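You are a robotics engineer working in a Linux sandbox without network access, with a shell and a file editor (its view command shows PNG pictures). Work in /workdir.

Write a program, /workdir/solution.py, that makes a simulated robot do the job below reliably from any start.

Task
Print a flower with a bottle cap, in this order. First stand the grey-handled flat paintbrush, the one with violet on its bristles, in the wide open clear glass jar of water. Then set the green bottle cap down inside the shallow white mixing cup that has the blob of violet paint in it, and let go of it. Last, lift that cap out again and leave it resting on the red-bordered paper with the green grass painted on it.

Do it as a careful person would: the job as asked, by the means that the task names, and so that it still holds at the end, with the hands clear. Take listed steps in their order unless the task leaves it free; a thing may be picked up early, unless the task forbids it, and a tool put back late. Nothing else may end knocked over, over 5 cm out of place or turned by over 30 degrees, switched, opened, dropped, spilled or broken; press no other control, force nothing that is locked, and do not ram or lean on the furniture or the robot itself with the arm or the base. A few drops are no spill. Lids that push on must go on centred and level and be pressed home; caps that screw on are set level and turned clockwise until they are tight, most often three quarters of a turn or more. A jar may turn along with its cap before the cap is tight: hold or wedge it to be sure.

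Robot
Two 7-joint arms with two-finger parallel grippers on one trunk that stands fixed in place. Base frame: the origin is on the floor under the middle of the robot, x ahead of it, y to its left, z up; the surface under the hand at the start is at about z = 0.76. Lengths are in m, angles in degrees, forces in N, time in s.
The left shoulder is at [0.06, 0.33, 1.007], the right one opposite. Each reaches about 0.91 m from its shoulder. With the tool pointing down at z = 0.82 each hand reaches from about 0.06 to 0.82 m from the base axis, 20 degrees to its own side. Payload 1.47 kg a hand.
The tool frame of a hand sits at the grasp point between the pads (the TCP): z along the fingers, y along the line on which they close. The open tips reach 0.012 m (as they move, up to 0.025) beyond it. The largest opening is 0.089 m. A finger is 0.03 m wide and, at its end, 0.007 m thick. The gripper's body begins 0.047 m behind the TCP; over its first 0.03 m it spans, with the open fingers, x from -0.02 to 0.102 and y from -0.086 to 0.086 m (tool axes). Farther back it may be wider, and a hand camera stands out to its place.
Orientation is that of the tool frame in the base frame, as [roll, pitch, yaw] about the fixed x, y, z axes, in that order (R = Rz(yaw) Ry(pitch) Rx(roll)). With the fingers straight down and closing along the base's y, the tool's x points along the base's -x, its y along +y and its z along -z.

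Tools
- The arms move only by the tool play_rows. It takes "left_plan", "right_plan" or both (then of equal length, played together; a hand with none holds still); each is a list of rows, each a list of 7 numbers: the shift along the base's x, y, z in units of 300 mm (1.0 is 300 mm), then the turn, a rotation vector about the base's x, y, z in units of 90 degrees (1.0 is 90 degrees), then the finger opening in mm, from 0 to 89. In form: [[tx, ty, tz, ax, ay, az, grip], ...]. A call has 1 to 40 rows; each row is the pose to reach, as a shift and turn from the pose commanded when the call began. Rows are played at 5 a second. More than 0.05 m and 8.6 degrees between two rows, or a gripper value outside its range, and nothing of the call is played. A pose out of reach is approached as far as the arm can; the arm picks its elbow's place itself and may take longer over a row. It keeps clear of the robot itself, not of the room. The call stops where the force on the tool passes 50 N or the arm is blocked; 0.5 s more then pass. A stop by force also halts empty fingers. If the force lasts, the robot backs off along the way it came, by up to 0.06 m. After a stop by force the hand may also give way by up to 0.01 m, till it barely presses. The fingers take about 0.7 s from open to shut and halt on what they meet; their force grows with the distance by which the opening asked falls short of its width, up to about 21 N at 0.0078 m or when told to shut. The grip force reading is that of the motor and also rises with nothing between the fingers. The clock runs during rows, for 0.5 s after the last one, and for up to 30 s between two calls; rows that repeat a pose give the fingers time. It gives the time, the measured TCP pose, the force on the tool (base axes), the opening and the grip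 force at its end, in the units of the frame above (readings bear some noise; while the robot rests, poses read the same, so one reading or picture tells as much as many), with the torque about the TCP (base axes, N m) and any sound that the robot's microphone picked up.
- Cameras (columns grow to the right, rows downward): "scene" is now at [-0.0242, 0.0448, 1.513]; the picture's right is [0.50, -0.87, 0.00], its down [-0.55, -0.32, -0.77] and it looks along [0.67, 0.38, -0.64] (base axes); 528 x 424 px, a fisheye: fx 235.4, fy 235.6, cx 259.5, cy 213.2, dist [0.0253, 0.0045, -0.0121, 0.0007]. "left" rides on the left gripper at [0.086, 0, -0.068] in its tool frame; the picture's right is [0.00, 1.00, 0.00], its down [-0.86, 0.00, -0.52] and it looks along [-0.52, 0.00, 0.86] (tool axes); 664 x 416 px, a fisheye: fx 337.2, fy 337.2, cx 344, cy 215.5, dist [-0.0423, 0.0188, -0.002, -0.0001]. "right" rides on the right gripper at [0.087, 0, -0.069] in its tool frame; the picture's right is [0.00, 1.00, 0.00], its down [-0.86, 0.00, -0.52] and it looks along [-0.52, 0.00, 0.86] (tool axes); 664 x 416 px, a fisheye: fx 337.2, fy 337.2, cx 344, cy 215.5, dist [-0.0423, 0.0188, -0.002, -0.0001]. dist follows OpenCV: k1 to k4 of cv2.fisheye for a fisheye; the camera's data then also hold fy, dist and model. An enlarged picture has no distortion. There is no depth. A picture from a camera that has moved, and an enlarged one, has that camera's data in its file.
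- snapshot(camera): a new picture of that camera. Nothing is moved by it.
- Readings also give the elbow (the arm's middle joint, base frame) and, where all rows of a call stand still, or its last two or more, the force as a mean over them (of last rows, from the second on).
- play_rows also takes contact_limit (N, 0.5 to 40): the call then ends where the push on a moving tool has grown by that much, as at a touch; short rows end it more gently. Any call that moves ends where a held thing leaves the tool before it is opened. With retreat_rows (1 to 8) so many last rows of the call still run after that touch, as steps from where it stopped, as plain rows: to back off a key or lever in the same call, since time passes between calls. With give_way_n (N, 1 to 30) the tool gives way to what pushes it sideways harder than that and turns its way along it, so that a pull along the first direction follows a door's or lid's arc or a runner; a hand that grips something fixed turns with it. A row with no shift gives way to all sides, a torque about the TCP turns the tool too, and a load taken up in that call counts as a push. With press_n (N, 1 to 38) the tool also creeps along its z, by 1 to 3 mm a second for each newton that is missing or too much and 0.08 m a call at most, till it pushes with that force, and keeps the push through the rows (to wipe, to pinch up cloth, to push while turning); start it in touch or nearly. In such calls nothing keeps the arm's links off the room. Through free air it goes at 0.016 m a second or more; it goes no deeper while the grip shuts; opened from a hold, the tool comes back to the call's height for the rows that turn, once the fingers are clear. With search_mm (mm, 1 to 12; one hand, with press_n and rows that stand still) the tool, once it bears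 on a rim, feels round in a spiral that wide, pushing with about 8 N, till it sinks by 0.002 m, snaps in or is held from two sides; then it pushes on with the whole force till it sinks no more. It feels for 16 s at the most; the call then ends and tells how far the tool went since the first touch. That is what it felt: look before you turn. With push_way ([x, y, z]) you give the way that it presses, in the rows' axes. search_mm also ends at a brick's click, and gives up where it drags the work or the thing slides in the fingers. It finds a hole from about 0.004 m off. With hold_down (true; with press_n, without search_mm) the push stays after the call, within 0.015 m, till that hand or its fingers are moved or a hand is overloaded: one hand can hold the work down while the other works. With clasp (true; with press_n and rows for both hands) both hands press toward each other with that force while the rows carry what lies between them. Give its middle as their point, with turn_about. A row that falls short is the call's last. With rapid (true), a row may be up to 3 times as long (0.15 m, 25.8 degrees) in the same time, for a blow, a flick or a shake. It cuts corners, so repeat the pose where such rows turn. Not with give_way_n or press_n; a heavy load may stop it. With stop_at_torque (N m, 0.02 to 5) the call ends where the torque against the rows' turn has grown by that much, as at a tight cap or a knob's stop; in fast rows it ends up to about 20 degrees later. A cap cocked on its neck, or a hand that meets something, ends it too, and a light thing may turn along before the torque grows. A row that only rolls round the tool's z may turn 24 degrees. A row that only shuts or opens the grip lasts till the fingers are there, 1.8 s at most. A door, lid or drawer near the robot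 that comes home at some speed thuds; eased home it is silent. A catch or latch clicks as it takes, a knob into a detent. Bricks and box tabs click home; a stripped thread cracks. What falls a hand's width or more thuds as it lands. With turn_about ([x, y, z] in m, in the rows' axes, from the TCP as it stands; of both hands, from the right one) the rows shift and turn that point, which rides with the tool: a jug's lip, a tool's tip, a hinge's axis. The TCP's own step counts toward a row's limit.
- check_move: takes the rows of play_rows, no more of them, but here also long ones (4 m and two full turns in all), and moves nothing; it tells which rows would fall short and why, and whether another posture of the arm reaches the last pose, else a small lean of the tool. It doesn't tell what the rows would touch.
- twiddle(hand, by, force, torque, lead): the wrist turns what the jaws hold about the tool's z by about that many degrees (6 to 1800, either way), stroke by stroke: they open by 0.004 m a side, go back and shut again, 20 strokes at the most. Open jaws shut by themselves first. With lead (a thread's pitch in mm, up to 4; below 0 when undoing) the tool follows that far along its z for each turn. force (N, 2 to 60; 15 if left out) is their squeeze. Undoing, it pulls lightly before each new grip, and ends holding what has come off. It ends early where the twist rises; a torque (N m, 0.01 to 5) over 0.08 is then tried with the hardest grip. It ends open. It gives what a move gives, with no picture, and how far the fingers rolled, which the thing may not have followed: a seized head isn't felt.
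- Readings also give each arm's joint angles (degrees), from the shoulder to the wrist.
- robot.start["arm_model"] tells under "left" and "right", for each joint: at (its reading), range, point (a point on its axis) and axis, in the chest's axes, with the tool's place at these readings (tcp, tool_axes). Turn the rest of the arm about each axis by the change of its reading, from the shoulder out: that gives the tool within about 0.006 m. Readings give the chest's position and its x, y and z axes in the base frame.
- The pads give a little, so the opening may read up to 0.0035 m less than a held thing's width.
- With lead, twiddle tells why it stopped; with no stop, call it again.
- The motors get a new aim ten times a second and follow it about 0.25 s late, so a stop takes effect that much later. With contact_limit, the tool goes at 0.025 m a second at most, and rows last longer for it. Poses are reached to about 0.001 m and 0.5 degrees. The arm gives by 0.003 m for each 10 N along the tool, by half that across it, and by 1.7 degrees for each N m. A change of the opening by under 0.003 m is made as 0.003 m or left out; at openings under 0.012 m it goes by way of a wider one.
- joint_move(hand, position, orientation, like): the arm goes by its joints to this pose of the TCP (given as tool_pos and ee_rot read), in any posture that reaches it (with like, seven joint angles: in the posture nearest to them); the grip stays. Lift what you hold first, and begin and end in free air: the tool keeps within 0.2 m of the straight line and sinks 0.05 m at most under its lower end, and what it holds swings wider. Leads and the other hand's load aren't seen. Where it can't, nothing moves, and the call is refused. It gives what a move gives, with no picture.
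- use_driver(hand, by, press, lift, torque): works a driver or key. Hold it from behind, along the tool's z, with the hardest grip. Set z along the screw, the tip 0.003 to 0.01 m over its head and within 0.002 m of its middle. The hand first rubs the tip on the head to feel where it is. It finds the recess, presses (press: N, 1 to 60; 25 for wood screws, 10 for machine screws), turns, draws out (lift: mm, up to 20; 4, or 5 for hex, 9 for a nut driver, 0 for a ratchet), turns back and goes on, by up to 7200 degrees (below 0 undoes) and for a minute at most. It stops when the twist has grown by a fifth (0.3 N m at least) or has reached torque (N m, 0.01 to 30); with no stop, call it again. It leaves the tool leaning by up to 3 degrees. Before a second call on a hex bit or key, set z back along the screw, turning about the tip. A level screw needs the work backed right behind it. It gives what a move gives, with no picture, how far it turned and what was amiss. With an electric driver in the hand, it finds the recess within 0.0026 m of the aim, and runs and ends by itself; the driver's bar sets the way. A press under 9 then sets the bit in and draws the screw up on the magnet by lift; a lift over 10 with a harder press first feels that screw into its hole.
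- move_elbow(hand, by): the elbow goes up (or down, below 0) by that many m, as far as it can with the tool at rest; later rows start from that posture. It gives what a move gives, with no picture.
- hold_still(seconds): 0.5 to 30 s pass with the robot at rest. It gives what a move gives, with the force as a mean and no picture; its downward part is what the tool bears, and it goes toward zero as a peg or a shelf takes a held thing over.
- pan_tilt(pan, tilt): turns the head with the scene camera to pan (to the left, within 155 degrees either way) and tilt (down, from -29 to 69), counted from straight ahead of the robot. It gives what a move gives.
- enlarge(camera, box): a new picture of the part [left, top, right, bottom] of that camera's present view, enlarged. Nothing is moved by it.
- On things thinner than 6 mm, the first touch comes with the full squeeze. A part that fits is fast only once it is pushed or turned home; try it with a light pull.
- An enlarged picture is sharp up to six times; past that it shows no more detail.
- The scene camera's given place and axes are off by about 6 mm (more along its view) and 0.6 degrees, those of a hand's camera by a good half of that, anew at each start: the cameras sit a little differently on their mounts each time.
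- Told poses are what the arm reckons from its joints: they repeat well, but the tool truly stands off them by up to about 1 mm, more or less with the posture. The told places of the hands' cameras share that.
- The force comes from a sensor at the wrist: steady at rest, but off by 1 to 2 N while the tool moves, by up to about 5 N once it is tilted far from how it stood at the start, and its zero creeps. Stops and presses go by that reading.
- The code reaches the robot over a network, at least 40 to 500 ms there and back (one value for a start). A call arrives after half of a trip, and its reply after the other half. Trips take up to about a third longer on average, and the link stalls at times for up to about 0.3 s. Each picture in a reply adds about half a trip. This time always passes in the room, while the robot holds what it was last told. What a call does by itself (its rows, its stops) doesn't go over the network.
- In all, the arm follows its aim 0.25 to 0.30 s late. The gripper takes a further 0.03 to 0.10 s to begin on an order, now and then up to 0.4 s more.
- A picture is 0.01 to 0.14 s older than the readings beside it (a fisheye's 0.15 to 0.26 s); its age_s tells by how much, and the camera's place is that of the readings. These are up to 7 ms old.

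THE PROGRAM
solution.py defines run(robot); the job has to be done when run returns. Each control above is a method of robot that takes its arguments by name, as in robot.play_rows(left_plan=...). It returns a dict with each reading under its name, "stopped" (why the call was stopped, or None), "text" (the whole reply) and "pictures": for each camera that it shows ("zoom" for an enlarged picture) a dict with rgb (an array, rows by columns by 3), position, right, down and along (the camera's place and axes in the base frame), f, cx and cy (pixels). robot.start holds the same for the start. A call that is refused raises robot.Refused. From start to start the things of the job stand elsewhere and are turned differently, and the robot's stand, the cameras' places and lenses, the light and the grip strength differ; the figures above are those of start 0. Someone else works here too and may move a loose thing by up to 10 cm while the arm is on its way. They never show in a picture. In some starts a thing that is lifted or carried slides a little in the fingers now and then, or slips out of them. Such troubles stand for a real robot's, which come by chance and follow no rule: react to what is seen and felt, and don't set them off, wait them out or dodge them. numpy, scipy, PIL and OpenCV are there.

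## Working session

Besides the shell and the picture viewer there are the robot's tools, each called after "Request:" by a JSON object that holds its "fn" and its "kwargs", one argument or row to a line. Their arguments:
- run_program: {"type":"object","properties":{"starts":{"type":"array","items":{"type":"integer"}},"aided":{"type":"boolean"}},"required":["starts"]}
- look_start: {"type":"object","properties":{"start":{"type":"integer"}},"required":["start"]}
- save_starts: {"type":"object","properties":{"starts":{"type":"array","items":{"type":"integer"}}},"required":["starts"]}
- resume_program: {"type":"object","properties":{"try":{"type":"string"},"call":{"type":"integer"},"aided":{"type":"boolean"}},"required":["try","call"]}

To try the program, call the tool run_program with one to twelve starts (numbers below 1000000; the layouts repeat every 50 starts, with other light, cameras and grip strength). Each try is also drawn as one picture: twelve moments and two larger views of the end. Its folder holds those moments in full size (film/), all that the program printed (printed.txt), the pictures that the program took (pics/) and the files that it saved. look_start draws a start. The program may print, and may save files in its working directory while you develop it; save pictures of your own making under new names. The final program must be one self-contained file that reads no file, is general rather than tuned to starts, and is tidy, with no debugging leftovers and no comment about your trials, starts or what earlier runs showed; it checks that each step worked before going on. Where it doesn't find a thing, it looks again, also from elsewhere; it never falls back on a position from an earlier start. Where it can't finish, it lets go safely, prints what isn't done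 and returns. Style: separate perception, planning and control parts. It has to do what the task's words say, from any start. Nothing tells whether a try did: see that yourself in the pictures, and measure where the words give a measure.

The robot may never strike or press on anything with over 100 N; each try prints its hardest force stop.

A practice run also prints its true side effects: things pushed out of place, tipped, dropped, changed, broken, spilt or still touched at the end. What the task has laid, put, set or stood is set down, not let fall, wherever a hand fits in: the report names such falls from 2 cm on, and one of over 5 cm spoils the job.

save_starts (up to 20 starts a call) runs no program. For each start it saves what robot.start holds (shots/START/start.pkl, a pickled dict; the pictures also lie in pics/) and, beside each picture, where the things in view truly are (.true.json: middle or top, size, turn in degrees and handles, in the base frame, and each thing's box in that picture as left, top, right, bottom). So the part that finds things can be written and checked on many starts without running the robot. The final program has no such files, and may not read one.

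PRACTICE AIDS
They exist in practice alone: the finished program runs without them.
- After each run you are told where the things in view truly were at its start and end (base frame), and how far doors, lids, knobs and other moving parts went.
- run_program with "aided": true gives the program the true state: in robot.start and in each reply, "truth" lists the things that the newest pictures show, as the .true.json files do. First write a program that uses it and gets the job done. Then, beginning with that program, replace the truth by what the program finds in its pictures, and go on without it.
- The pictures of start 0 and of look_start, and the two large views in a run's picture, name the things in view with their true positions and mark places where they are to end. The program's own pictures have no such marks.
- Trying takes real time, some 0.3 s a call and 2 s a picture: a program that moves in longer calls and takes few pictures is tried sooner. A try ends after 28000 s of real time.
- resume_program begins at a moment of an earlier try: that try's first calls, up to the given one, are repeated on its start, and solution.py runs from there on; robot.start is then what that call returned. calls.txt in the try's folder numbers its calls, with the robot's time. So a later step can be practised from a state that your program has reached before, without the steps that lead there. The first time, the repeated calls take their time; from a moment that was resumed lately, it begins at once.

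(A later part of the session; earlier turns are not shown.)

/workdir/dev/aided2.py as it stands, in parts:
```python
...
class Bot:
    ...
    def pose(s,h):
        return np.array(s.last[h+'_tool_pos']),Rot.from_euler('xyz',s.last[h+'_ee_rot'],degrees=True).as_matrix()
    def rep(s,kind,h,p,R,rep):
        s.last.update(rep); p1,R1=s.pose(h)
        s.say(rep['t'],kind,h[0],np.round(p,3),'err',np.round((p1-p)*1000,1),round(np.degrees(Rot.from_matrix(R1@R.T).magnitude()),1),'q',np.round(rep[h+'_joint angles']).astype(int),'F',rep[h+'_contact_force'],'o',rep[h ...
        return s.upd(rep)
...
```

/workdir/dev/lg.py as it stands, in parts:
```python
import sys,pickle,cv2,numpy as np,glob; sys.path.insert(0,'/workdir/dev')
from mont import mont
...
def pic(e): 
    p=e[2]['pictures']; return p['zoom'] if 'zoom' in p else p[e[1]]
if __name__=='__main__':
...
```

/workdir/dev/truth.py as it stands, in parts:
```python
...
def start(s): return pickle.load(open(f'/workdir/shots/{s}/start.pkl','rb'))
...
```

View /workdir/view/a.png

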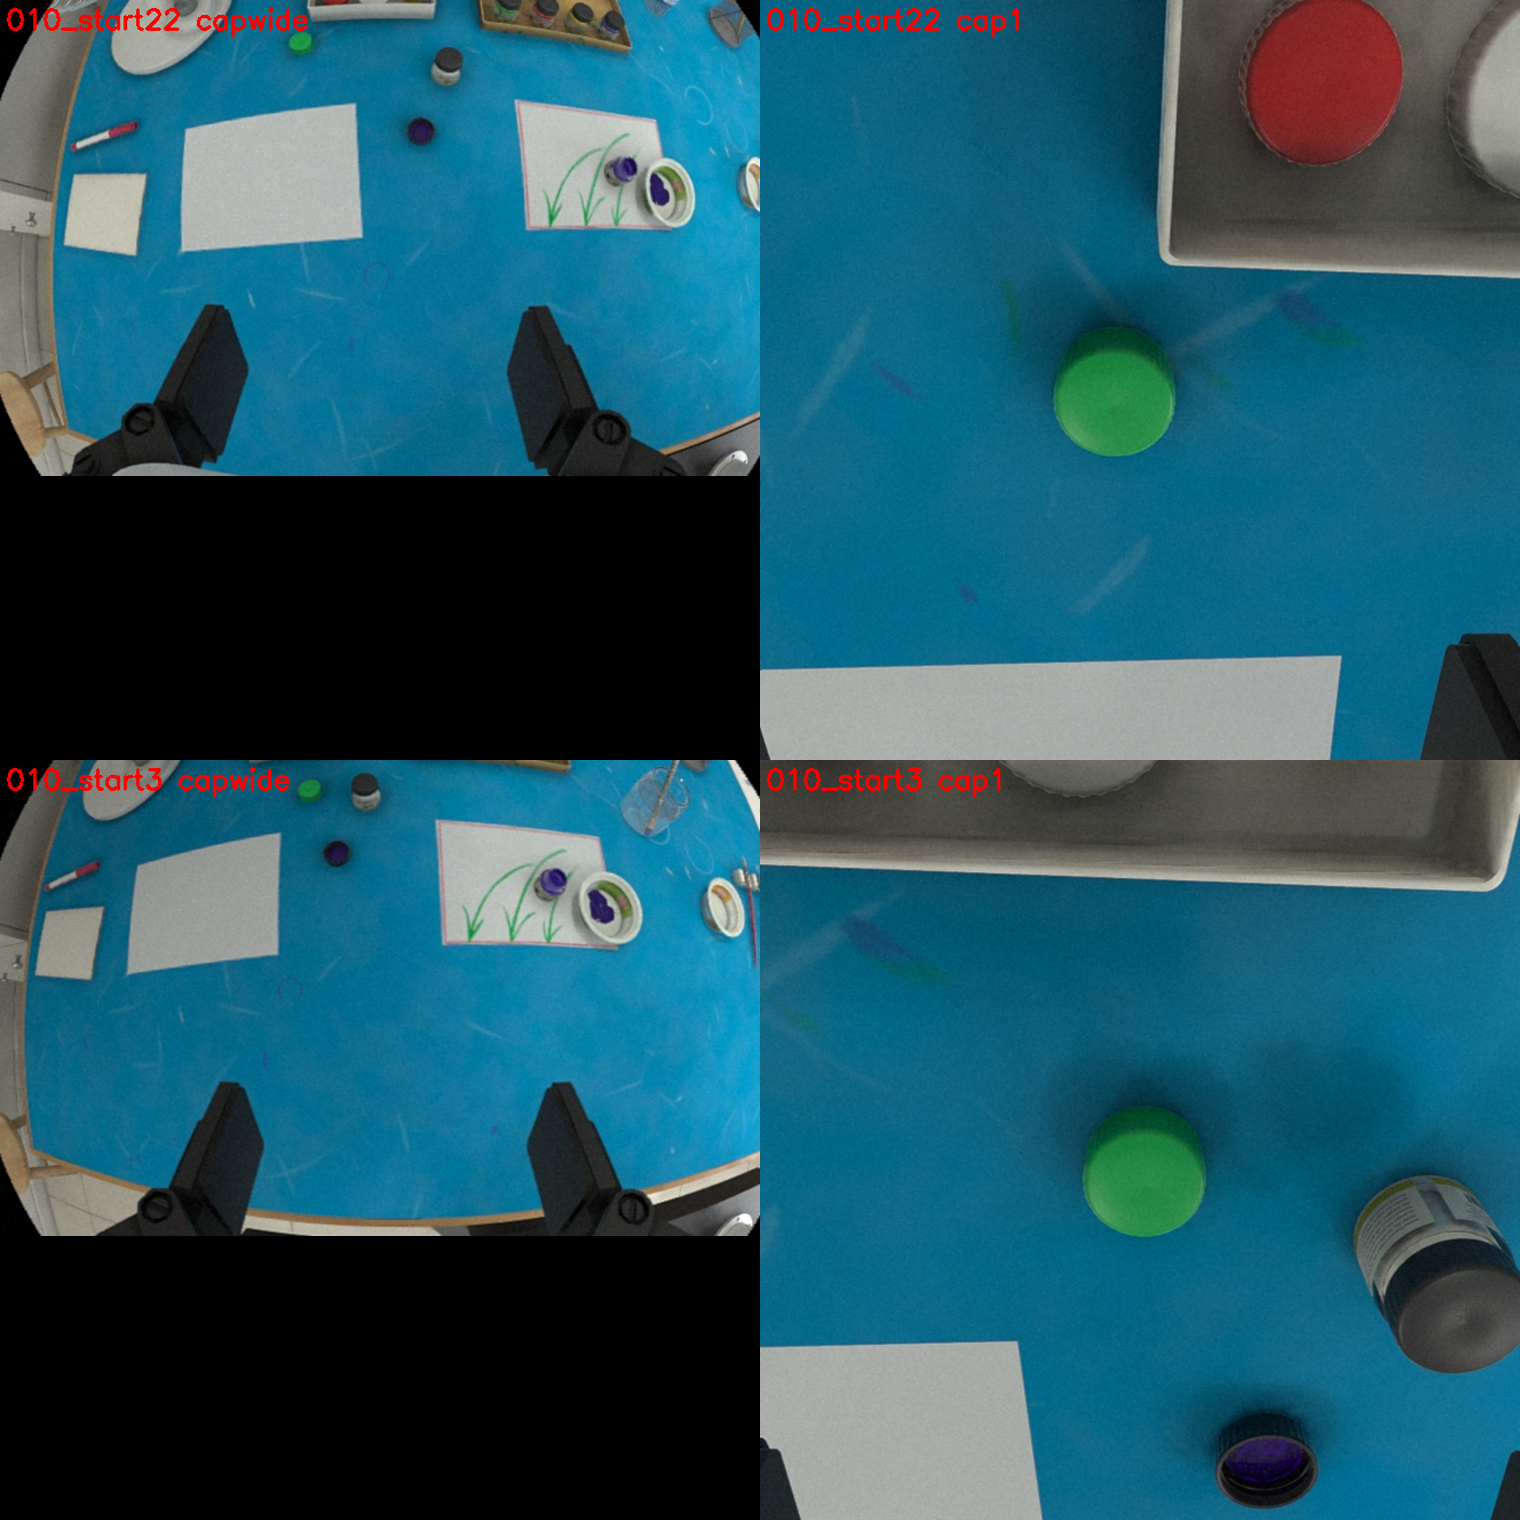

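View /workdir/view/b.png

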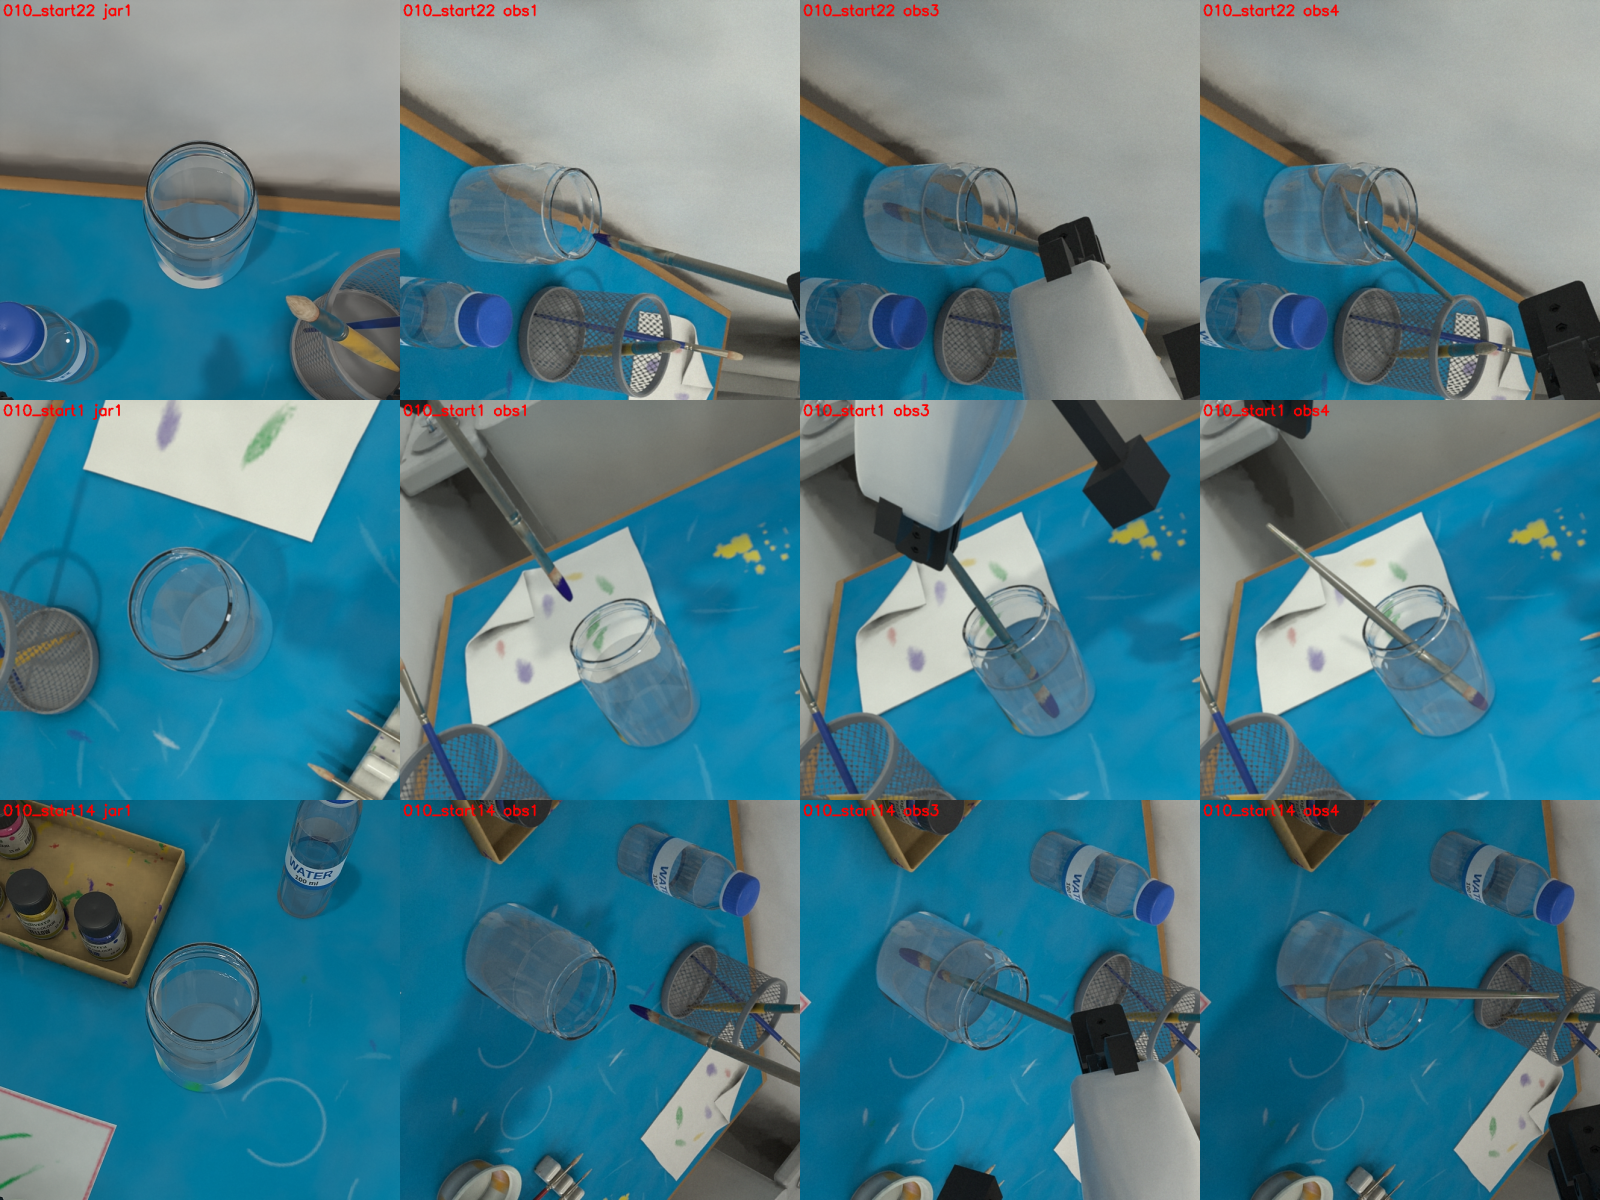

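```bash
cd /workdir; cat > dev/per0.py <<'E'
import itertools
import cv2
import numpy as np
from scipy import ndimage
from scipy.spatial.transform import Rotation as Rot

UP = np.array([0.0, 0.0, 1.0])
TABLE = 0.760

def unit(v):
    return v / np.linalg.norm(v, axis=-1, keepdims=True)

def level(degrees):
    a = np.radians(degrees)
    return np.stack([np.cos(a), np.sin(a), np.zeros_like(a)], -1)

def bearing(v):
    return np.degrees(np.arctan2(v[1], v[0]))

def at_height(xy, z):
    xy = np.asarray(xy, float)[..., :2]
    return np.concatenate([xy, np.broadcast_to(z, xy.shape[:-1])[..., None]], -1)

def grid(*axes):
    return np.array(list(itertools.product(*axes)), float)

def climb(score, x, step, rounds, reach=2):
    """Maximises a vectorised score on ever finer grids around x."""
    offsets = grid(*[range(-reach, reach + 1)] * len(x))
    offsets = offsets[np.argsort(np.abs(offsets).sum(1), kind="stable")]
    step = np.array(step, float)
    for _ in range(rounds):
        trials = x + offsets * step
        values = score(trials)
        x, step = trials[np.argmax(values)], step * 0.6
    return x, values.max()

class Picture:
    def __init__(self, data, shift=0.0):
        self.rgb = data["rgb"].astype(np.float32)
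        self.position = np.array(data["position"]) + shift
        self.axes = np.array([data["right"], data["down"], data["along"]])
        self.focal = np.array([data["f"], data.get("fy", data["f"])])
        self.centre = np.array([data["cx"], data["cy"]])
        self.dist = data["dist"] if data.get("model") == "fisheye" else None

    def bend(self, angle):
        return angle * np.polyval([*self.dist[::-1], 1.0], angle * angle)

    def project(self, points):
        q = (points - self.position) @ self.axes.T
        if self.dist is None:
            scale = 1 / np.maximum(q[..., 2], 1e-6)
        else:
            r = np.hypot(q[..., 0], q[..., 1]) + 1e-9
            scale = self.bend(np.minimum(np.arctan2(r, q[..., 2]), 1.3)) / r
        return self.centre + self.focal * q[..., :2] * scale[..., None]

    def rays(self, pixels):
        xy = (np.asarray(pixels, float) - self.centre) / self.focal
        if self.dist is not None:
            r = np.linalg.norm(xy, axis=-1, keepdims=True) + 1e-9
            angles = np.linspace(0, 1.3, 200)
            xy = xy / r * np.tan(np.interp(r, self.bend(angles), angles))
        return unit(at_height(xy, 1.0) @ self.axes)

    def on_plane(self, pixels, point, normal=UP):
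        rays = self.rays(pixels)
        return self.position + rays * (((point - self.position) @ normal) / (rays @ normal))[..., None]

    def read(self, layer, pixels):
        flat = pixels.reshape(-1, 2).astype(np.float32)
        padded = np.pad(flat, ((0, -len(flat) % 1024), (0, 0))).reshape(-1, 1024, 2)
        values = cv2.remap(layer, padded, None, cv2.INTER_LINEAR)
        return values.reshape(-1, *layer.shape[2:])[:len(flat)].reshape(*pixels.shape[:-1], *layer.shape[2:])

    def sample(self, layer, points):
        return self.read(layer, self.project(points))

    def blurred(self, sigma):
        return cv2.GaussianBlur(self.rgb, (0, 0), sigma)
E
cat > dev/t2.py <<'E'
import sys,time; sys.path.insert(0,'/workdir/dev')
from per0 import *; from truth import *
np.set_printoptions(suppress=True,linewidth=160)
def outline(w,o):
    segs=[((.010,0,.0116+o[0]),(-.010,0,.0116+o[0]),(0,0,1)),((-.0140-o[1],0,.007),(-.014-o[1],0,-.010),(-1,0,0)),((.015,.003,.0120+o[2]),(.015,.006,.0120+o[2]),(0,0,1)),((.015,.007+o[3],.010),(.015,.007+o[3],.003),(0,1,0))]
    P=[];T=[];N=[]
    for sg in (1,-1):
        for a,b,n in segs:
            m=np.array([1,sg,1]); P.append((np.linspace(a,b,8)+[0,w,0])*m); T.append(np.tile(np.subtract(b,a)*m,(8,1))); N.append(np.tile(np.array(n)*m,(8,1)))
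    return np.vstack(P),unit(np.vstack(T)),np.vstack(N)
def fit(d,h,o):
    pic=Picture(d['pictures'][h]); p=np.array(d[h+'_tool_pos']); R=Rot.from_euler('xyz',d[h+'_ee_rot'],degrees=True).as_matrix()
    P,T,N=outline(d[h+'_opening']/2,o); W=p+P@R.T
    px=pic.project(W); t=unit(pic.project(W+1e-4*T@R.T)-px); n=t[:,::-1]*[1,-1]; n*=np.sign(((pic.project(W+1e-4*N@R.T)-px)*n).sum(1))[:,None]
    v=pic.rgb.max(2); x=np.zeros(3)
    for sig,step,rounds in ((3,.002,3),(1,.0006,5)):
        L=cv2.GaussianBlur(np.clip(v,50,110),(0,0),sig)
        def sc(X):
            q=pic.project(W-(X@R.T)[:,None]); return (pic.read(L,q+sig*n)-pic.read(L,q-sig*n)).mean(1)
        x,s=climb(sc,x,[step]*3,rounds,3)
    q=pic.project(W-R@x); ks=np.linspace(-4,4,81)
    prof=np.array([(pic.read(L,q+(k+1)*n)-pic.read(L,q+(k-1)*n)).reshape(8,8).mean(1) for k in ks])
    return x,s,ks[prof.argmax(0)],R.T@(pic.position-p)
D=[start(s) for s in range(30)]
o=np.zeros(4)
for it in range(3):
    r=[fit(d,h,o) for d in D for h in ('left','right')]
    X=np.array([a[0] for a in r]); E=np.array([a[2] for a in r]); C=np.array([a[3] for a in r])
    print('o',o*1000,'shift mean',X.mean(0)*1000,'sd',X.std(0)*1000,'score min',min(a[1] for a in r),np.median([a[1] for a in r]))
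    print(' resid px',np.median(E,0),E.std(0).round(2))
    o+=(np.median(E,0)[:4]+np.median(E,0)[4:])/2*[.0008,.0008,.0004,.0004]
print('told',C.mean(0),C.std(0),'corr',(C+X).mean(0),(C+X).std(0)); print(np.abs(X).max(0))
E
python3 dev/t2.py
```

```text
o [0. 0. 0. 0.] shift mean [-0.38766933 -0.163184    1.730336  ] sd [2.81148828 2.02530854 3.46897734] score min 25.884598 31.228779
 resid px [ 0.6   0.6  -0.3   0.8   0.45  0.3  -0.2   0.5 ] [0.34 0.33 0.54 0.39 0.32 0.31 0.65 0.35]
o [ 0.42  0.36 -0.1   0.26] shift mean [-0.37581867 -0.15943467  1.80649067] sd [2.84090325 2.04467272 3.45244094] score min 28.733526 33.860817
 resid px [ 0.1   0.2  -0.05  0.15  0.1  -0.1   0.    0.  ] [0.35 0.31 0.48 0.3  0.32 0.33 0.7  0.28]
o [ 0.5   0.4  -0.11  0.29] shift mean [-0.37837867 -0.15658667  1.82709867] sd [2.84759149 2.0438382  3.45894476] score min 28.283958 33.78917
 resid px [ 0.    0.1  -0.05  0.1   0.   -0.1   0.    0.  ] [0.36 0.34 0.49 0.3  0.32 0.33 0.68 0.27]
told [ 0.08664876  0.0000127  -0.06964677] [0.00050571 0.00035326 0.00036511] corr [ 0.08627038 -0.00014389 -0.06781967] [0.00266022 0.00203745 0.00329765]
[0.00652416 0.00649824 0.00996   ]
```

```bash
cd /workdir; ls; ls dev runs shots | head -120; cat dev/kin.py; cat dev/per0.py
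```

```text
dev
pics
runs
shots
solution.py
start0
view
dev:
aided.py
aided2.py
base.py
fing.py
kin.py
lg.py
mont.py
per0.py
t1.py
t2.py
truth.py

runs:
002_start1
004_start0
005_start0
006_start22
007_start0
007_start22
008_start0
009_start0
010_start1
010_start14
010_start16
010_start2
010_start22
010_start23
010_start3
010_start4
010_start5
010_start6
010_start7
010_start9

shots:
0
1
10
11
12
13
14
15
16
17
18
19
2
20
21
22
23
24
25
26
27
28
29
3
4
5
6
7
8
9
import numpy as np
from scipy.spatial.transform import Rotation as Rot
class ArmModel:
    """Forward and inverse kinematics of one arm, for many poses at once."""
    REST = np.array([20.0, 10.0, 0.0, 100.0, 0.0, 60.0, 0.0])
    STIFFNESS = np.array([0.1, 0.3, 1.0, 0.05, 0.5, 0.3, 0.15])

    def __init__(self, start, side):
        model = start["arm_model"][side]
        chest, axes = np.array(start["chest position"]), np.array(start["chest axes"])
        self.zero = np.array(model["at"])
        self.limits = np.array(model["range"])
        self.points = chest + np.array(model["point"]) @ axes
        self.axes = np.array(model["axis"]) @ axes
        self.axes /= np.linalg.norm(self.axes, axis=1, keepdims=True)
        self.tcp = chest + np.array(model["tcp"]) @ axes
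        self.tool = (np.array(model["tool_axes"]) @ axes).T
        self.shoulder = self.points[0]

    def forward(self, q):
        turn, shift = np.tile(np.eye(3), (len(q), 1, 1)), np.zeros((len(q), 3))
        points, axes = [], []
        for point, axis, angle in zip(self.points, self.axes, (q - self.zero).T):
            points.append(turn @ point + shift)
            axes.append(turn @ axis)
            turn = turn @ Rot.from_rotvec(np.radians(angle)[:, None] * axis).as_matrix()
            shift = points[-1] - turn @ point
        return turn @ self.tcp + shift, turn @ self.tool, np.stack(points, 1), np.stack(axes, 1)

    def solve(self, p, R, q, rounds=60, pull=0.15):
        q = np.array(np.broadcast_to(q, (len(p), 7)), float)
        for k in range(rounds):
            at, turned, points, axes = self.forward(q)
            error = np.hstack([(p - at) / 0.3, Rot.from_matrix(R @ turned.transpose(0, 2, 1)).as_rotvec()])
            J = np.concatenate([np.cross(axes, at[:, None] - points) / 0.3, axes], 2).transpose(0, 2, 1)
            inverse = J.transpose(0, 2, 1) @ np.linalg.inv(J @ J.transpose(0, 2, 1) + 1e-3 * np.eye(6))
            over = np.maximum(q - (self.limits[:, 1] - 30), 0) + np.minimum(q - (self.limits[:, 0] + 30), 0)
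            drift = -np.radians(self.STIFFNESS * (q - self.REST) + 3 * over) * (pull if k < rounds - 8 else 0)
            step = drift + (inverse @ (error - (J @ drift[..., None])[..., 0])[..., None])[..., 0]
            step *= 0.3 / np.maximum(0.3, np.abs(step).max(1, keepdims=True))
            q = np.clip(q + np.degrees(step), self.limits[:, 0] + 5, self.limits[:, 1] - 5)
        return q, np.linalg.norm(error, axis=1)
import itertools
import cv2
import numpy as np
from scipy import ndimage
from scipy.spatial.transform import Rotation as Rot

UP = np.array([0.0, 0.0, 1.0])
TABLE = 0.760

def unit(v):
    return v / np.linalg.norm(v, axis=-1, keepdims=True)

def level(degrees):
    a = np.radians(degrees)
    return np.stack([np.cos(a), np.sin(a), np.zeros_like(a)], -1)

def bearing(v):
    return np.degrees(np.arctan2(v[1], v[0]))

def at_height(xy, z):
    xy = np.asarray(xy, float)[..., :2]
    return np.concatenate([xy, np.broadcast_to(z, xy.shape[:-1])[..., None]], -1)

def grid(*axes):
    return np.array(list(itertools.product(*axes)), float)

def climb(score, x, step, rounds, reach=2):
    """Maximises a vectorised score on ever finer grids around x."""
    offsets = grid(*[range(-reach, reach + 1)] * len(x))
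    offsets = offsets[np.argsort(np.abs(offsets).sum(1), kind="stable")]
    step = np.array(step, float)
    for _ in range(rounds):
        trials = x + offsets * step
        values = score(trials)
        x, step = trials[np.argmax(values)], step * 0.6
    return x, values.max()

class Picture:
    def __init__(self, data, shift=0.0):
        self.rgb = data["rgb"].astype(np.float32)
        self.position = np.array(data["position"]) + shift
        self.axes = np.array([data["right"], data["down"], data["along"]])
        self.focal = np.array([data["f"], data.get("fy", data["f"])])
        self.centre = np.array([data["cx"], data["cy"]])
        self.dist = data["dist"] if data.get("model") == "fisheye" else None

    def bend(self, angle):
        return angle * np.polyval([*self.dist[::-1], 1.0], angle * angle)

    def project(self, points):
        q = (points - self.position) @ self.axes.T
        if self.dist is None:
            scale = 1 / np.maximum(q[..., 2], 1e-6)
        else:
            r = np.hypot(q[..., 0], q[..., 1]) + 1e-9
            scale = self.bend(np.minimum(np.arctan2(r, q[..., 2]), 1.3)) / r
        return self.centre + self.focal * q[..., :2] * scale[..., None]

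    def rays(self, pixels):
        xy = (np.asarray(pixels, float) - self.centre) / self.focal
        if self.dist is not None:
            r = np.linalg.norm(xy, axis=-1, keepdims=True) + 1e-9
            angles = np.linspace(0, 1.3, 200)
            xy = xy / r * np.tan(np.interp(r, self.bend(angles), angles))
        return unit(at_height(xy, 1.0) @ self.axes)

    def on_plane(self, pixels, point, normal=UP):
        rays = self.rays(pixels)
        return self.position + rays * (((point - self.position) @ normal) / (rays @ normal))[..., None]

    def read(self, layer, pixels):
        flat = pixels.reshape(-1, 2).astype(np.float32)
        padded = np.pad(flat, ((0, -len(flat) % 1024), (0, 0))).reshape(-1, 1024, 2)
        values = cv2.remap(layer, padded, None, cv2.INTER_LINEAR)
        return values.reshape(-1, *layer.shape[2:])[:len(flat)].reshape(*pixels.shape[:-1], *layer.shape[2:])

    def sample(self, layer, points):
        return self.read(layer, self.project(points))

    def blurred(self, sigma):
        return cv2.GaussianBlur(self.rgb, (0, 0), sigma)
```

```bash
cd /workdir; cat dev/aided2.py; cat dev/t2.py; cat dev/lg.py dev/truth.py dev/mont.py
```

```text
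import cv2, pickle
def frame(heading, lean=0.0):
    return (Rot.from_euler('z',heading,degrees=True)*Rot.from_euler('y',180-lean,degrees=True)).as_matrix()
def project(c,P):
    P=np.asarray(P,float); q=(P-np.array(c['position']))@np.array([c['right'],c['down'],c['along']]).T
    r=np.hypot(q[...,0],q[...,1])+1e-12
    if c.get('model')=='fisheye':
        th=np.arctan2(r,q[...,2]); k=c['dist']; t2=th*th
        s=th*(1+t2*(k[0]+t2*(k[1]+t2*(k[2]+t2*k[3]))))/r
    else: s=1/np.maximum(q[...,2],1e-6)
    return np.stack([c['cx']+c['f']*s*q[...,0],c['cy']+c.get('fy',c['f'])*s*q[...,1]],-1)
def hv(a): return np.array([np.cos(np.radians(a)),np.sin(np.radians(a)),0])
UP=np.array([0,0,1.])
class Bot:
    def __init__(s,robot):
        s.r=robot; s.last=dict(robot.start); s.grip={'left':89.,'right':89.}; s.log=[]
        s.M={h:ArmModel(robot.start,h) for h in s.grip}
        s.T={}; s.f=open('log.txt','w'); s.upd(robot.start); s.keep('start','all',robot.start)
    def az(s,h,p): return np.degrees(np.arctan2(p[1]-s.M[h].shoulder[1],p[0]-s.M[h].shoulder[0]))
    def say(s,*a): print(*a,file=s.f,flush=True)
    def upd(s,rep):
        s.last.update({k:v for k,v in rep.items() if k!='pictures'})
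        for t in rep.get('truth',[]):
            o=s.T.get(t['name'])
            if o and t['name']!='paint jar lid' and (np.linalg.norm(np.subtract(o['centre'],t['centre']))>0.0015 or abs(o.get('tilt',0)-t.get('tilt',0))>2): s.say('      *',t['name'],t['centre'],t.get('yaw'),t.get('tilt'),t.get('foot_top_z'))
            s.T[t['name']]=t
        return rep
    def c(s,n): return np.array(s.T[n]['centre'])
    def pose(s,h):
        return np.array(s.last[h+'_tool_pos']),Rot.from_euler('xyz',s.last[h+'_ee_rot'],degrees=True).as_matrix()
    def rep(s,kind,h,p,R,rep):
        s.last.update(rep); p1,R1=s.pose(h)
        s.say(rep['t'],kind,h[0],np.round(p,3),'err',np.round((p1-p)*1000,1),round(np.degrees(Rot.from_matrix(R1@R.T).magnitude()),1),'q',np.round(rep[h+'_joint angles']).astype(int),'F',rep[h+'_contact_force'],'o',rep[h+'_opening'],rep[h+'_grip_force'],(rep['stopped'] or '')[:90],[l for l in rep['text'].split('\n') if 'sound' in l or 'heard' in l] or '')
        return s.upd(rep)
    def go(s,h,p,R=None,grip=None,step=0.035,hold=1,**kw):
        p=np.array(p,float); p0,R0=s.pose(h); R=R0 if R is None else R
        if grip is not None: s.grip[h]=grip
        rv=Rot.from_matrix(R@R0.T).as_rotvec(degrees=True)
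        n=int(max(1,np.ceil(np.linalg.norm(p-p0)/step),np.ceil(np.linalg.norm(rv)/7.5)))
        rows=[[*map(float,(p-p0)*k/n/.3),*map(float,rv*k/n/90),float(s.grip[h])] for k in range(1,n+1)]
        return s.rep('go',h,p,R,s.r.play_rows(**{h+'_plan':(rows+[rows[-1]]*hold)[:40]},**kw))
    def best(s,h,P,R,extra=0):
        M=s.M[h]; n=len(P); now=np.array(s.last[h+'_joint angles'])
        seeds=np.repeat([M.REST+[0,0,0,0,0,0,a] for a in (-110,110)],n,0)
        q,e=M.solve(np.tile(P,(2,1)),np.tile(R,(2,1,1)),seeds)
        r=np.radians(q-M.REST); pts=M.forward(q)[2]
        cost=(M.STIFFNESS*r*r).sum(1)+1000*np.maximum(e-0.002,0)+np.exp(-q[:,5].clip(-20,None)/12)+np.exp((30-q[:,3])/6)+np.exp((np.abs(q[:,6])-155)/8)+0.15*(np.radians(q-now)**2).sum(1)+np.tile(extra+np.zeros(n),2)
        k=np.argmin(cost); return k%n,q[k],cost[k]
    def travel(s,h,p,R,q=None):
        if q is None: _,q,c=s.best(h,np.array([p]),np.array([R]))
        s.say('   want',q.round())
        return s.rep('jm',h,p,R,s.r.joint_move(hand=h,position=[float(x) for x in p],orientation=Rot.from_matrix(R).as_euler('xyz',degrees=True).tolist(),like=q.tolist()))
    def keep(s,tag,c,rep):
        s.log.append((tag,c,rep,{k:v for k,v in s.last.items() if k.startswith(('left','right'))},dict(s.T))); return rep
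    def snap(s,c,tag=''):
        s.say('   snap',tag); return s.keep(tag,c,s.upd(s.r.snapshot(camera=c)))
    def cam(b,h):
        c0=b.r.start['pictures'][h]; p0=np.array(b.r.start[h+'_tool_pos']); R0=Rot.from_euler('xyz',b.r.start[h+'_ee_rot'],degrees=True).as_matrix()
        p,R=b.pose(h); D=R@R0.T; c=dict(c0)
        c['position']=p+D@(c0['position']-p0)
        for k in ('right','down','along'): c[k]=D@c0[k]
        return c
    def zoom(b,h,P,rad,tag=''):
        c=b.cam(h); u,v=project(c,P); r=c['f']*np.arctan(rad/np.linalg.norm(np.array(P)-c['position']))
        H,W=c['rgb'].shape[:2]; b.say('   zoom',tag)
        return b.keep(tag,h,b.upd(b.r.enlarge(camera=h,box=[int(max(0,u-r)),int(max(0,v-r)),int(min(W,u+r)),int(min(H,v+r))])))
    def view(b,h,target,a,off,dist):
        P,Rs,X=[],[],[]
        for da in (-15,0,15):
          for do in (0,8,16):
            for dd in (0,0.06,0.12):
                v=hv(a+da)*np.sin(np.radians(off+do))-UP*np.cos(np.radians(off+do)); cam=np.array(target)-(dist+dd)*v
                for roll in range(0,360,30):
                    R=frame(a+da,off+do)@Rot.from_euler('ZY',[roll,20],degrees=True).as_matrix()
                    P.append(cam-R@[.086,0,-.069]); Rs.append(R); X.append(abs(da)/15+do/8+dd/0.06+20*max(0,R[2,2]+0.25))
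        k,q,c=b.best(h,np.array(P),np.array(Rs),np.array(X)); b.say('   view cost',round(c,2),round(X[k],2))
        return b.travel(h,P[k],Rs[k],q)
BR='wide flat paintbrush'
def brush(b):
    T=[0.80,-0.22,0.8]
    b.view('right',T,-25,35,0.45); b.snap('right','sv1'); b.zoom('right',T,0.26,'sv1z')
    b.view('right',T,30,35,0.45); b.snap('right','sv2'); b.zoom('right',T,0.26,'sv2z')
    j=b.c('water jar'); a=b.az('right',j)
    b.view('right',j,a,22,0.30); b.zoom('right',j,0.11,'jar1')
    br=b.c(BR); b.view('right',br,b.az('right',br),15,0.24); b.zoom('right',br,0.12,'brush1')
    for k in range(3):
        br=b.c(BR); d=hv(b.T[BR]['yaw']); hd=b.T[BR]['yaw']-180; R=frame(hd,-45)
        G=br+d*(0.0935-0.155)-R[:,2]*0.008
        b.travel('right',G+[0,0,0.07],R); b.snap('right','brush2')
        if np.linalg.norm(b.c(BR)-br)<0.003: break
    b.go('right',G+[0,0,.03],R,grip=35)
    b.go('right',G,R,step=0.015,contact_limit=5); b.snap('right','brush3')
    b.go('right',G,R,grip=0,hold=2)
    b.go('right',G+[0,0,0.10],R,step=0.02); b.snap('right','held')
    j=b.c('water jar'); tip=np.array([0,0,.008])+0.155*np.array([.7071,0,.7071])
    C=[(b.az('right',j)+dh,ln) for dh in (-30,-22,-14) for ln in (38,45,52,58,62)]
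    Rs=np.array([frame(*c) for c in C]); U=Rs@[.7071,0,.7071]
    k,q,c=b.best('right',np.array([j[0],j[1],0.772])-U*0.105-Rs@tip,Rs); hd,ln=C[k]; R=Rs[k]; u=U[k]; b.say('insert',C[k],c)
    b.view('left',[j[0],j[1],0.86],hd-45,56,0.42); b.zoom('left',[j[0],j[1],0.86],0.12,'obs0')
    for k in range(3):
        j=b.c('water jar'); top=np.array([j[0],j[1],0.772])-u*0.105
        b.travel('right',top-R@tip,R); b.zoom('left',[j[0],j[1],0.86],0.12,'obs1'); 
        if np.linalg.norm(b.c('water jar')-j)<0.003: break
    b.snap('right','hover')
    if b.last['right_opening']<0.002: b.say('BRUSH LOST'); b.travel('right',np.array([0.45,-0.2,1.1]),frame(-20,0)); b.snap('right','lost'); b.snap('scene','lost'); return
    p,R=b.pose('right'); cb=R.T@(b.c(BR)-p); b.say('brush centre in tool',np.round(cb,4),'expected',np.round(tip-0.0935*np.array([.7071,0,.7071]),4))
    b.go('right',top+u*0.07-R@tip,R,step=0.02); b.zoom('left',[j[0],j[1],0.85],0.12,'obs2')
    b.go('right',top+u*0.117-R@tip,R,step=0.004,contact_limit=3); b.zoom('left',[j[0],j[1],0.85],0.12,'obs3')
    p,R=b.pose('right'); b.say('tip at',np.round(p+R@tip,4))
    b.go('right',p,grip=25,hold=2)
    b.go('right',p-R[:,2]*0.06+[0,0,0.04],step=0.02); b.zoom('left',[j[0],j[1],0.85],0.12,'obs4')
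    b.travel('right',np.array([0.45,-0.35,1.05]),frame(-40,0))
def cap(b):
    b.view('left',[0.55,0.25,0.76],0,15,0.40); b.snap('left','capwide')
    for k in range(3):
        c=b.c('bottle cap'); R=frame(b.az('left',c)+180)
        b.travel('left',np.array([c[0],c[1],0.88]),R); b.zoom('left',c,0.08,'cap1')
        if np.linalg.norm(b.c('bottle cap')-c)<0.003: break
    b.go('left',[c[0],c[1],0.81],R,grip=50); b.snap('left','cap2')
    b.go('left',[c[0],c[1],0.79],R,step=0.01,contact_limit=4)
    b.go('left',[c[0],c[1],0.79],R,grip=0,hold=2)
    b.go('left',[c[0],c[1],0.86],R,step=0.02); b.snap('left','capheld')
    for k in range(3):
        u=b.c('mixing cup'); R=frame(b.az('left',u)+180)
        b.go('left',[u[0],u[1],0.87],R); b.zoom('left',u,0.07,'cup1')
        if np.linalg.norm(b.c('mixing cup')-u)<0.003: break
    if b.last['left_opening']<0.02: b.say('CAP LOST'); b.go('left',[0.45,0.2,1.05],grip=89); b.snap('left','lost'); return
    b.go('left',[u[0],u[1],0.825],R); b.snap('left','cup2')
    b.go('left',[u[0],u[1],0.783],R,step=0.003,contact_limit=2.5); p,_=b.pose('left')
    b.go('left',p,grip=33,hold=2); b.snap('left','cup3')
    b.go('left',[u[0],u[1],0.87],R,step=0.02); b.zoom('left',u,0.07,'cup4')
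    c=b.c('bottle cap')
    b.go('left',[c[0],c[1],0.825],R); b.go('left',[c[0],c[1],p[2]],R,step=0.003,contact_limit=2.5)
    b.go('left',b.pose('left')[0],grip=0,hold=2)
    b.go('left',[c[0],c[1],0.86],R,step=0.015)
    g=b.c('grass painting')+[0.02,0.05,0]; R=frame(b.az('left',g)+180)
    b.go('left',[g[0],g[1],0.87],R); b.snap('left','paper')
    b.go('left',[g[0],g[1],0.80],R); b.go('left',[g[0],g[1],0.783],R,step=0.003,contact_limit=2.5)
    b.go('left',b.pose('left')[0],grip=45,hold=2)
    b.go('left',[g[0],g[1],0.90],R,step=0.02); b.snap('left','end')
def run(robot):
    b=Bot(robot)
    try: brush(b); cap(b)
    finally: pickle.dump(b.log,open('log.pkl','wb'))
import sys,time; sys.path.insert(0,'/workdir/dev')
from per0 import *; from truth import *
np.set_printoptions(suppress=True,linewidth=160)
def outline(w,o):
    segs=[((.010,0,.0116+o[0]),(-.010,0,.0116+o[0]),(0,0,1)),((-.0140-o[1],0,.007),(-.014-o[1],0,-.010),(-1,0,0)),((.015,.003,.0120+o[2]),(.015,.006,.0120+o[2]),(0,0,1)),((.015,.007+o[3],.010),(.015,.007+o[3],.003),(0,1,0))]
    P=[];T=[];N=[]
    for sg in (1,-1):
        for a,b,n in segs:
            m=np.array([1,sg,1]); P.append((np.linspace(a,b,8)+[0,w,0])*m); T.append(np.tile(np.subtract(b,a)*m,(8,1))); N.append(np.tile(np.array(n)*m,(8,1)))
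    return np.vstack(P),unit(np.vstack(T)),np.vstack(N)
def fit(d,h,o):
    pic=Picture(d['pictures'][h]); p=np.array(d[h+'_tool_pos']); R=Rot.from_euler('xyz',d[h+'_ee_rot'],degrees=True).as_matrix()
    P,T,N=outline(d[h+'_opening']/2,o); W=p+P@R.T
    px=pic.project(W); t=unit(pic.project(W+1e-4*T@R.T)-px); n=t[:,::-1]*[1,-1]; n*=np.sign(((pic.project(W+1e-4*N@R.T)-px)*n).sum(1))[:,None]
    v=pic.rgb.max(2); x=np.zeros(3)
    for sig,step,rounds in ((3,.002,3),(1,.0006,5)):
        L=cv2.GaussianBlur(np.clip(v,50,110),(0,0),sig)
        def sc(X):
            q=pic.project(W-(X@R.T)[:,None]); return (pic.read(L,q+sig*n)-pic.read(L,q-sig*n)).mean(1)
        x,s=climb(sc,x,[step]*3,rounds,3)
    q=pic.project(W-R@x); ks=np.linspace(-4,4,81)
    prof=np.array([(pic.read(L,q+(k+1)*n)-pic.read(L,q+(k-1)*n)).reshape(8,8).mean(1) for k in ks])
    return x,s,ks[prof.argmax(0)],R.T@(pic.position-p)
D=[start(s) for s in range(30)]
o=np.zeros(4)
for it in range(3):
    r=[fit(d,h,o) for d in D for h in ('left','right')]
    X=np.array([a[0] for a in r]); E=np.array([a[2] for a in r]); C=np.array([a[3] for a in r])
    print('o',o*1000,'shift mean',X.mean(0)*1000,'sd',X.std(0)*1000,'score min',min(a[1] for a in r),np.median([a[1] for a in r]))
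    print(' resid px',np.median(E,0),E.std(0).round(2))
    o+=(np.median(E,0)[:4]+np.median(E,0)[4:])/2*[.0008,.0008,.0004,.0004]
print('told',C.mean(0),C.std(0),'corr',(C+X).mean(0),(C+X).std(0)); print(np.abs(X).max(0))
import sys,pickle,cv2,numpy as np,glob; sys.path.insert(0,'/workdir/dev')
from mont import mont
def load(run): return pickle.load(open(f'/workdir/runs/{run}/log.pkl','rb'))
def pic(e): 
    p=e[2]['pictures']; return p['zoom'] if 'zoom' in p else p[e[1]]
if __name__=='__main__':
    ims=[]
    for run in sys.argv[4].split(','):
      for e in load(run):
        if e[0] in sys.argv[5:]:
            im=pic(e)['rgb'][...,::-1].copy(); cv2.putText(im,run+' '+e[0],(5,25),0,0.8,(0,0,255),2); ims.append(im)
    mont(ims,sys.argv[1],int(sys.argv[2]),int(sys.argv[3]))
import json,glob,pickle
def truth(s):
    T={}
    for c in ('scene','left','right'):
        for t in json.load(open(f'/workdir/shots/{s}/pics/000_{c}.true.json'))['things']:
            T[t['name']]=t
    return T
def start(s): return pickle.load(open(f'/workdir/shots/{s}/start.pkl','rb'))
if __name__=='__main__':
    for s in range(30):
        T=truth(s); d=start(s)
        print('--',s,d['left_tool_pos'],d['right_tool_pos'],d['head pan, tilt'])
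        for n,t in sorted(T.items()):
            print('   ',n,t['centre'],t.get('size',t.get('own_corners')),t.get('yaw'),t.get('tilt'),t.get('foot_top_z'))
import cv2,sys,numpy as np
def mont(files,out,cols=2,w=664,label=True):
    ims=[]
    for f in files:
        im=cv2.imread(f) if isinstance(f,str) else f
        im=cv2.resize(im,(w,int(im.shape[0]*w/im.shape[1])),interpolation=cv2.INTER_AREA if im.shape[1]>w else cv2.INTER_CUBIC)
        if label and isinstance(f,str): cv2.putText(im,f[-32:],(4,14),0,0.45,(0,0,255),1)
        ims.append(im)
    rows=[]
    for i in range(0,len(ims),cols):
        r=ims[i:i+cols]; H=max(x.shape[0] for x in r)
        r=[np.pad(x,((0,H-x.shape[0]),(0,0),(0,0))) for x in r]
        r+= [np.zeros_like(r[0])]*(cols-len(r))
        rows.append(np.hstack(r))
    cv2.imwrite(out,np.vstack(rows))
if __name__=='__main__':
    mont(sys.argv[4:],sys.argv[1],int(sys.argv[2]),int(sys.argv[3]))
```

```bash
cd /workdir; python3 dev/lg.py view/a.png 4 480 010_start1,010_start9,010_start14,010_start16,010_start22,010_start23 sv1z sv2z; python3 dev/lg.py view/b.png 4 480 010_start1,010_start9,010_start14,010_start16,010_start22,010_start23 jar1 brush1
```

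```text
(no output)
```

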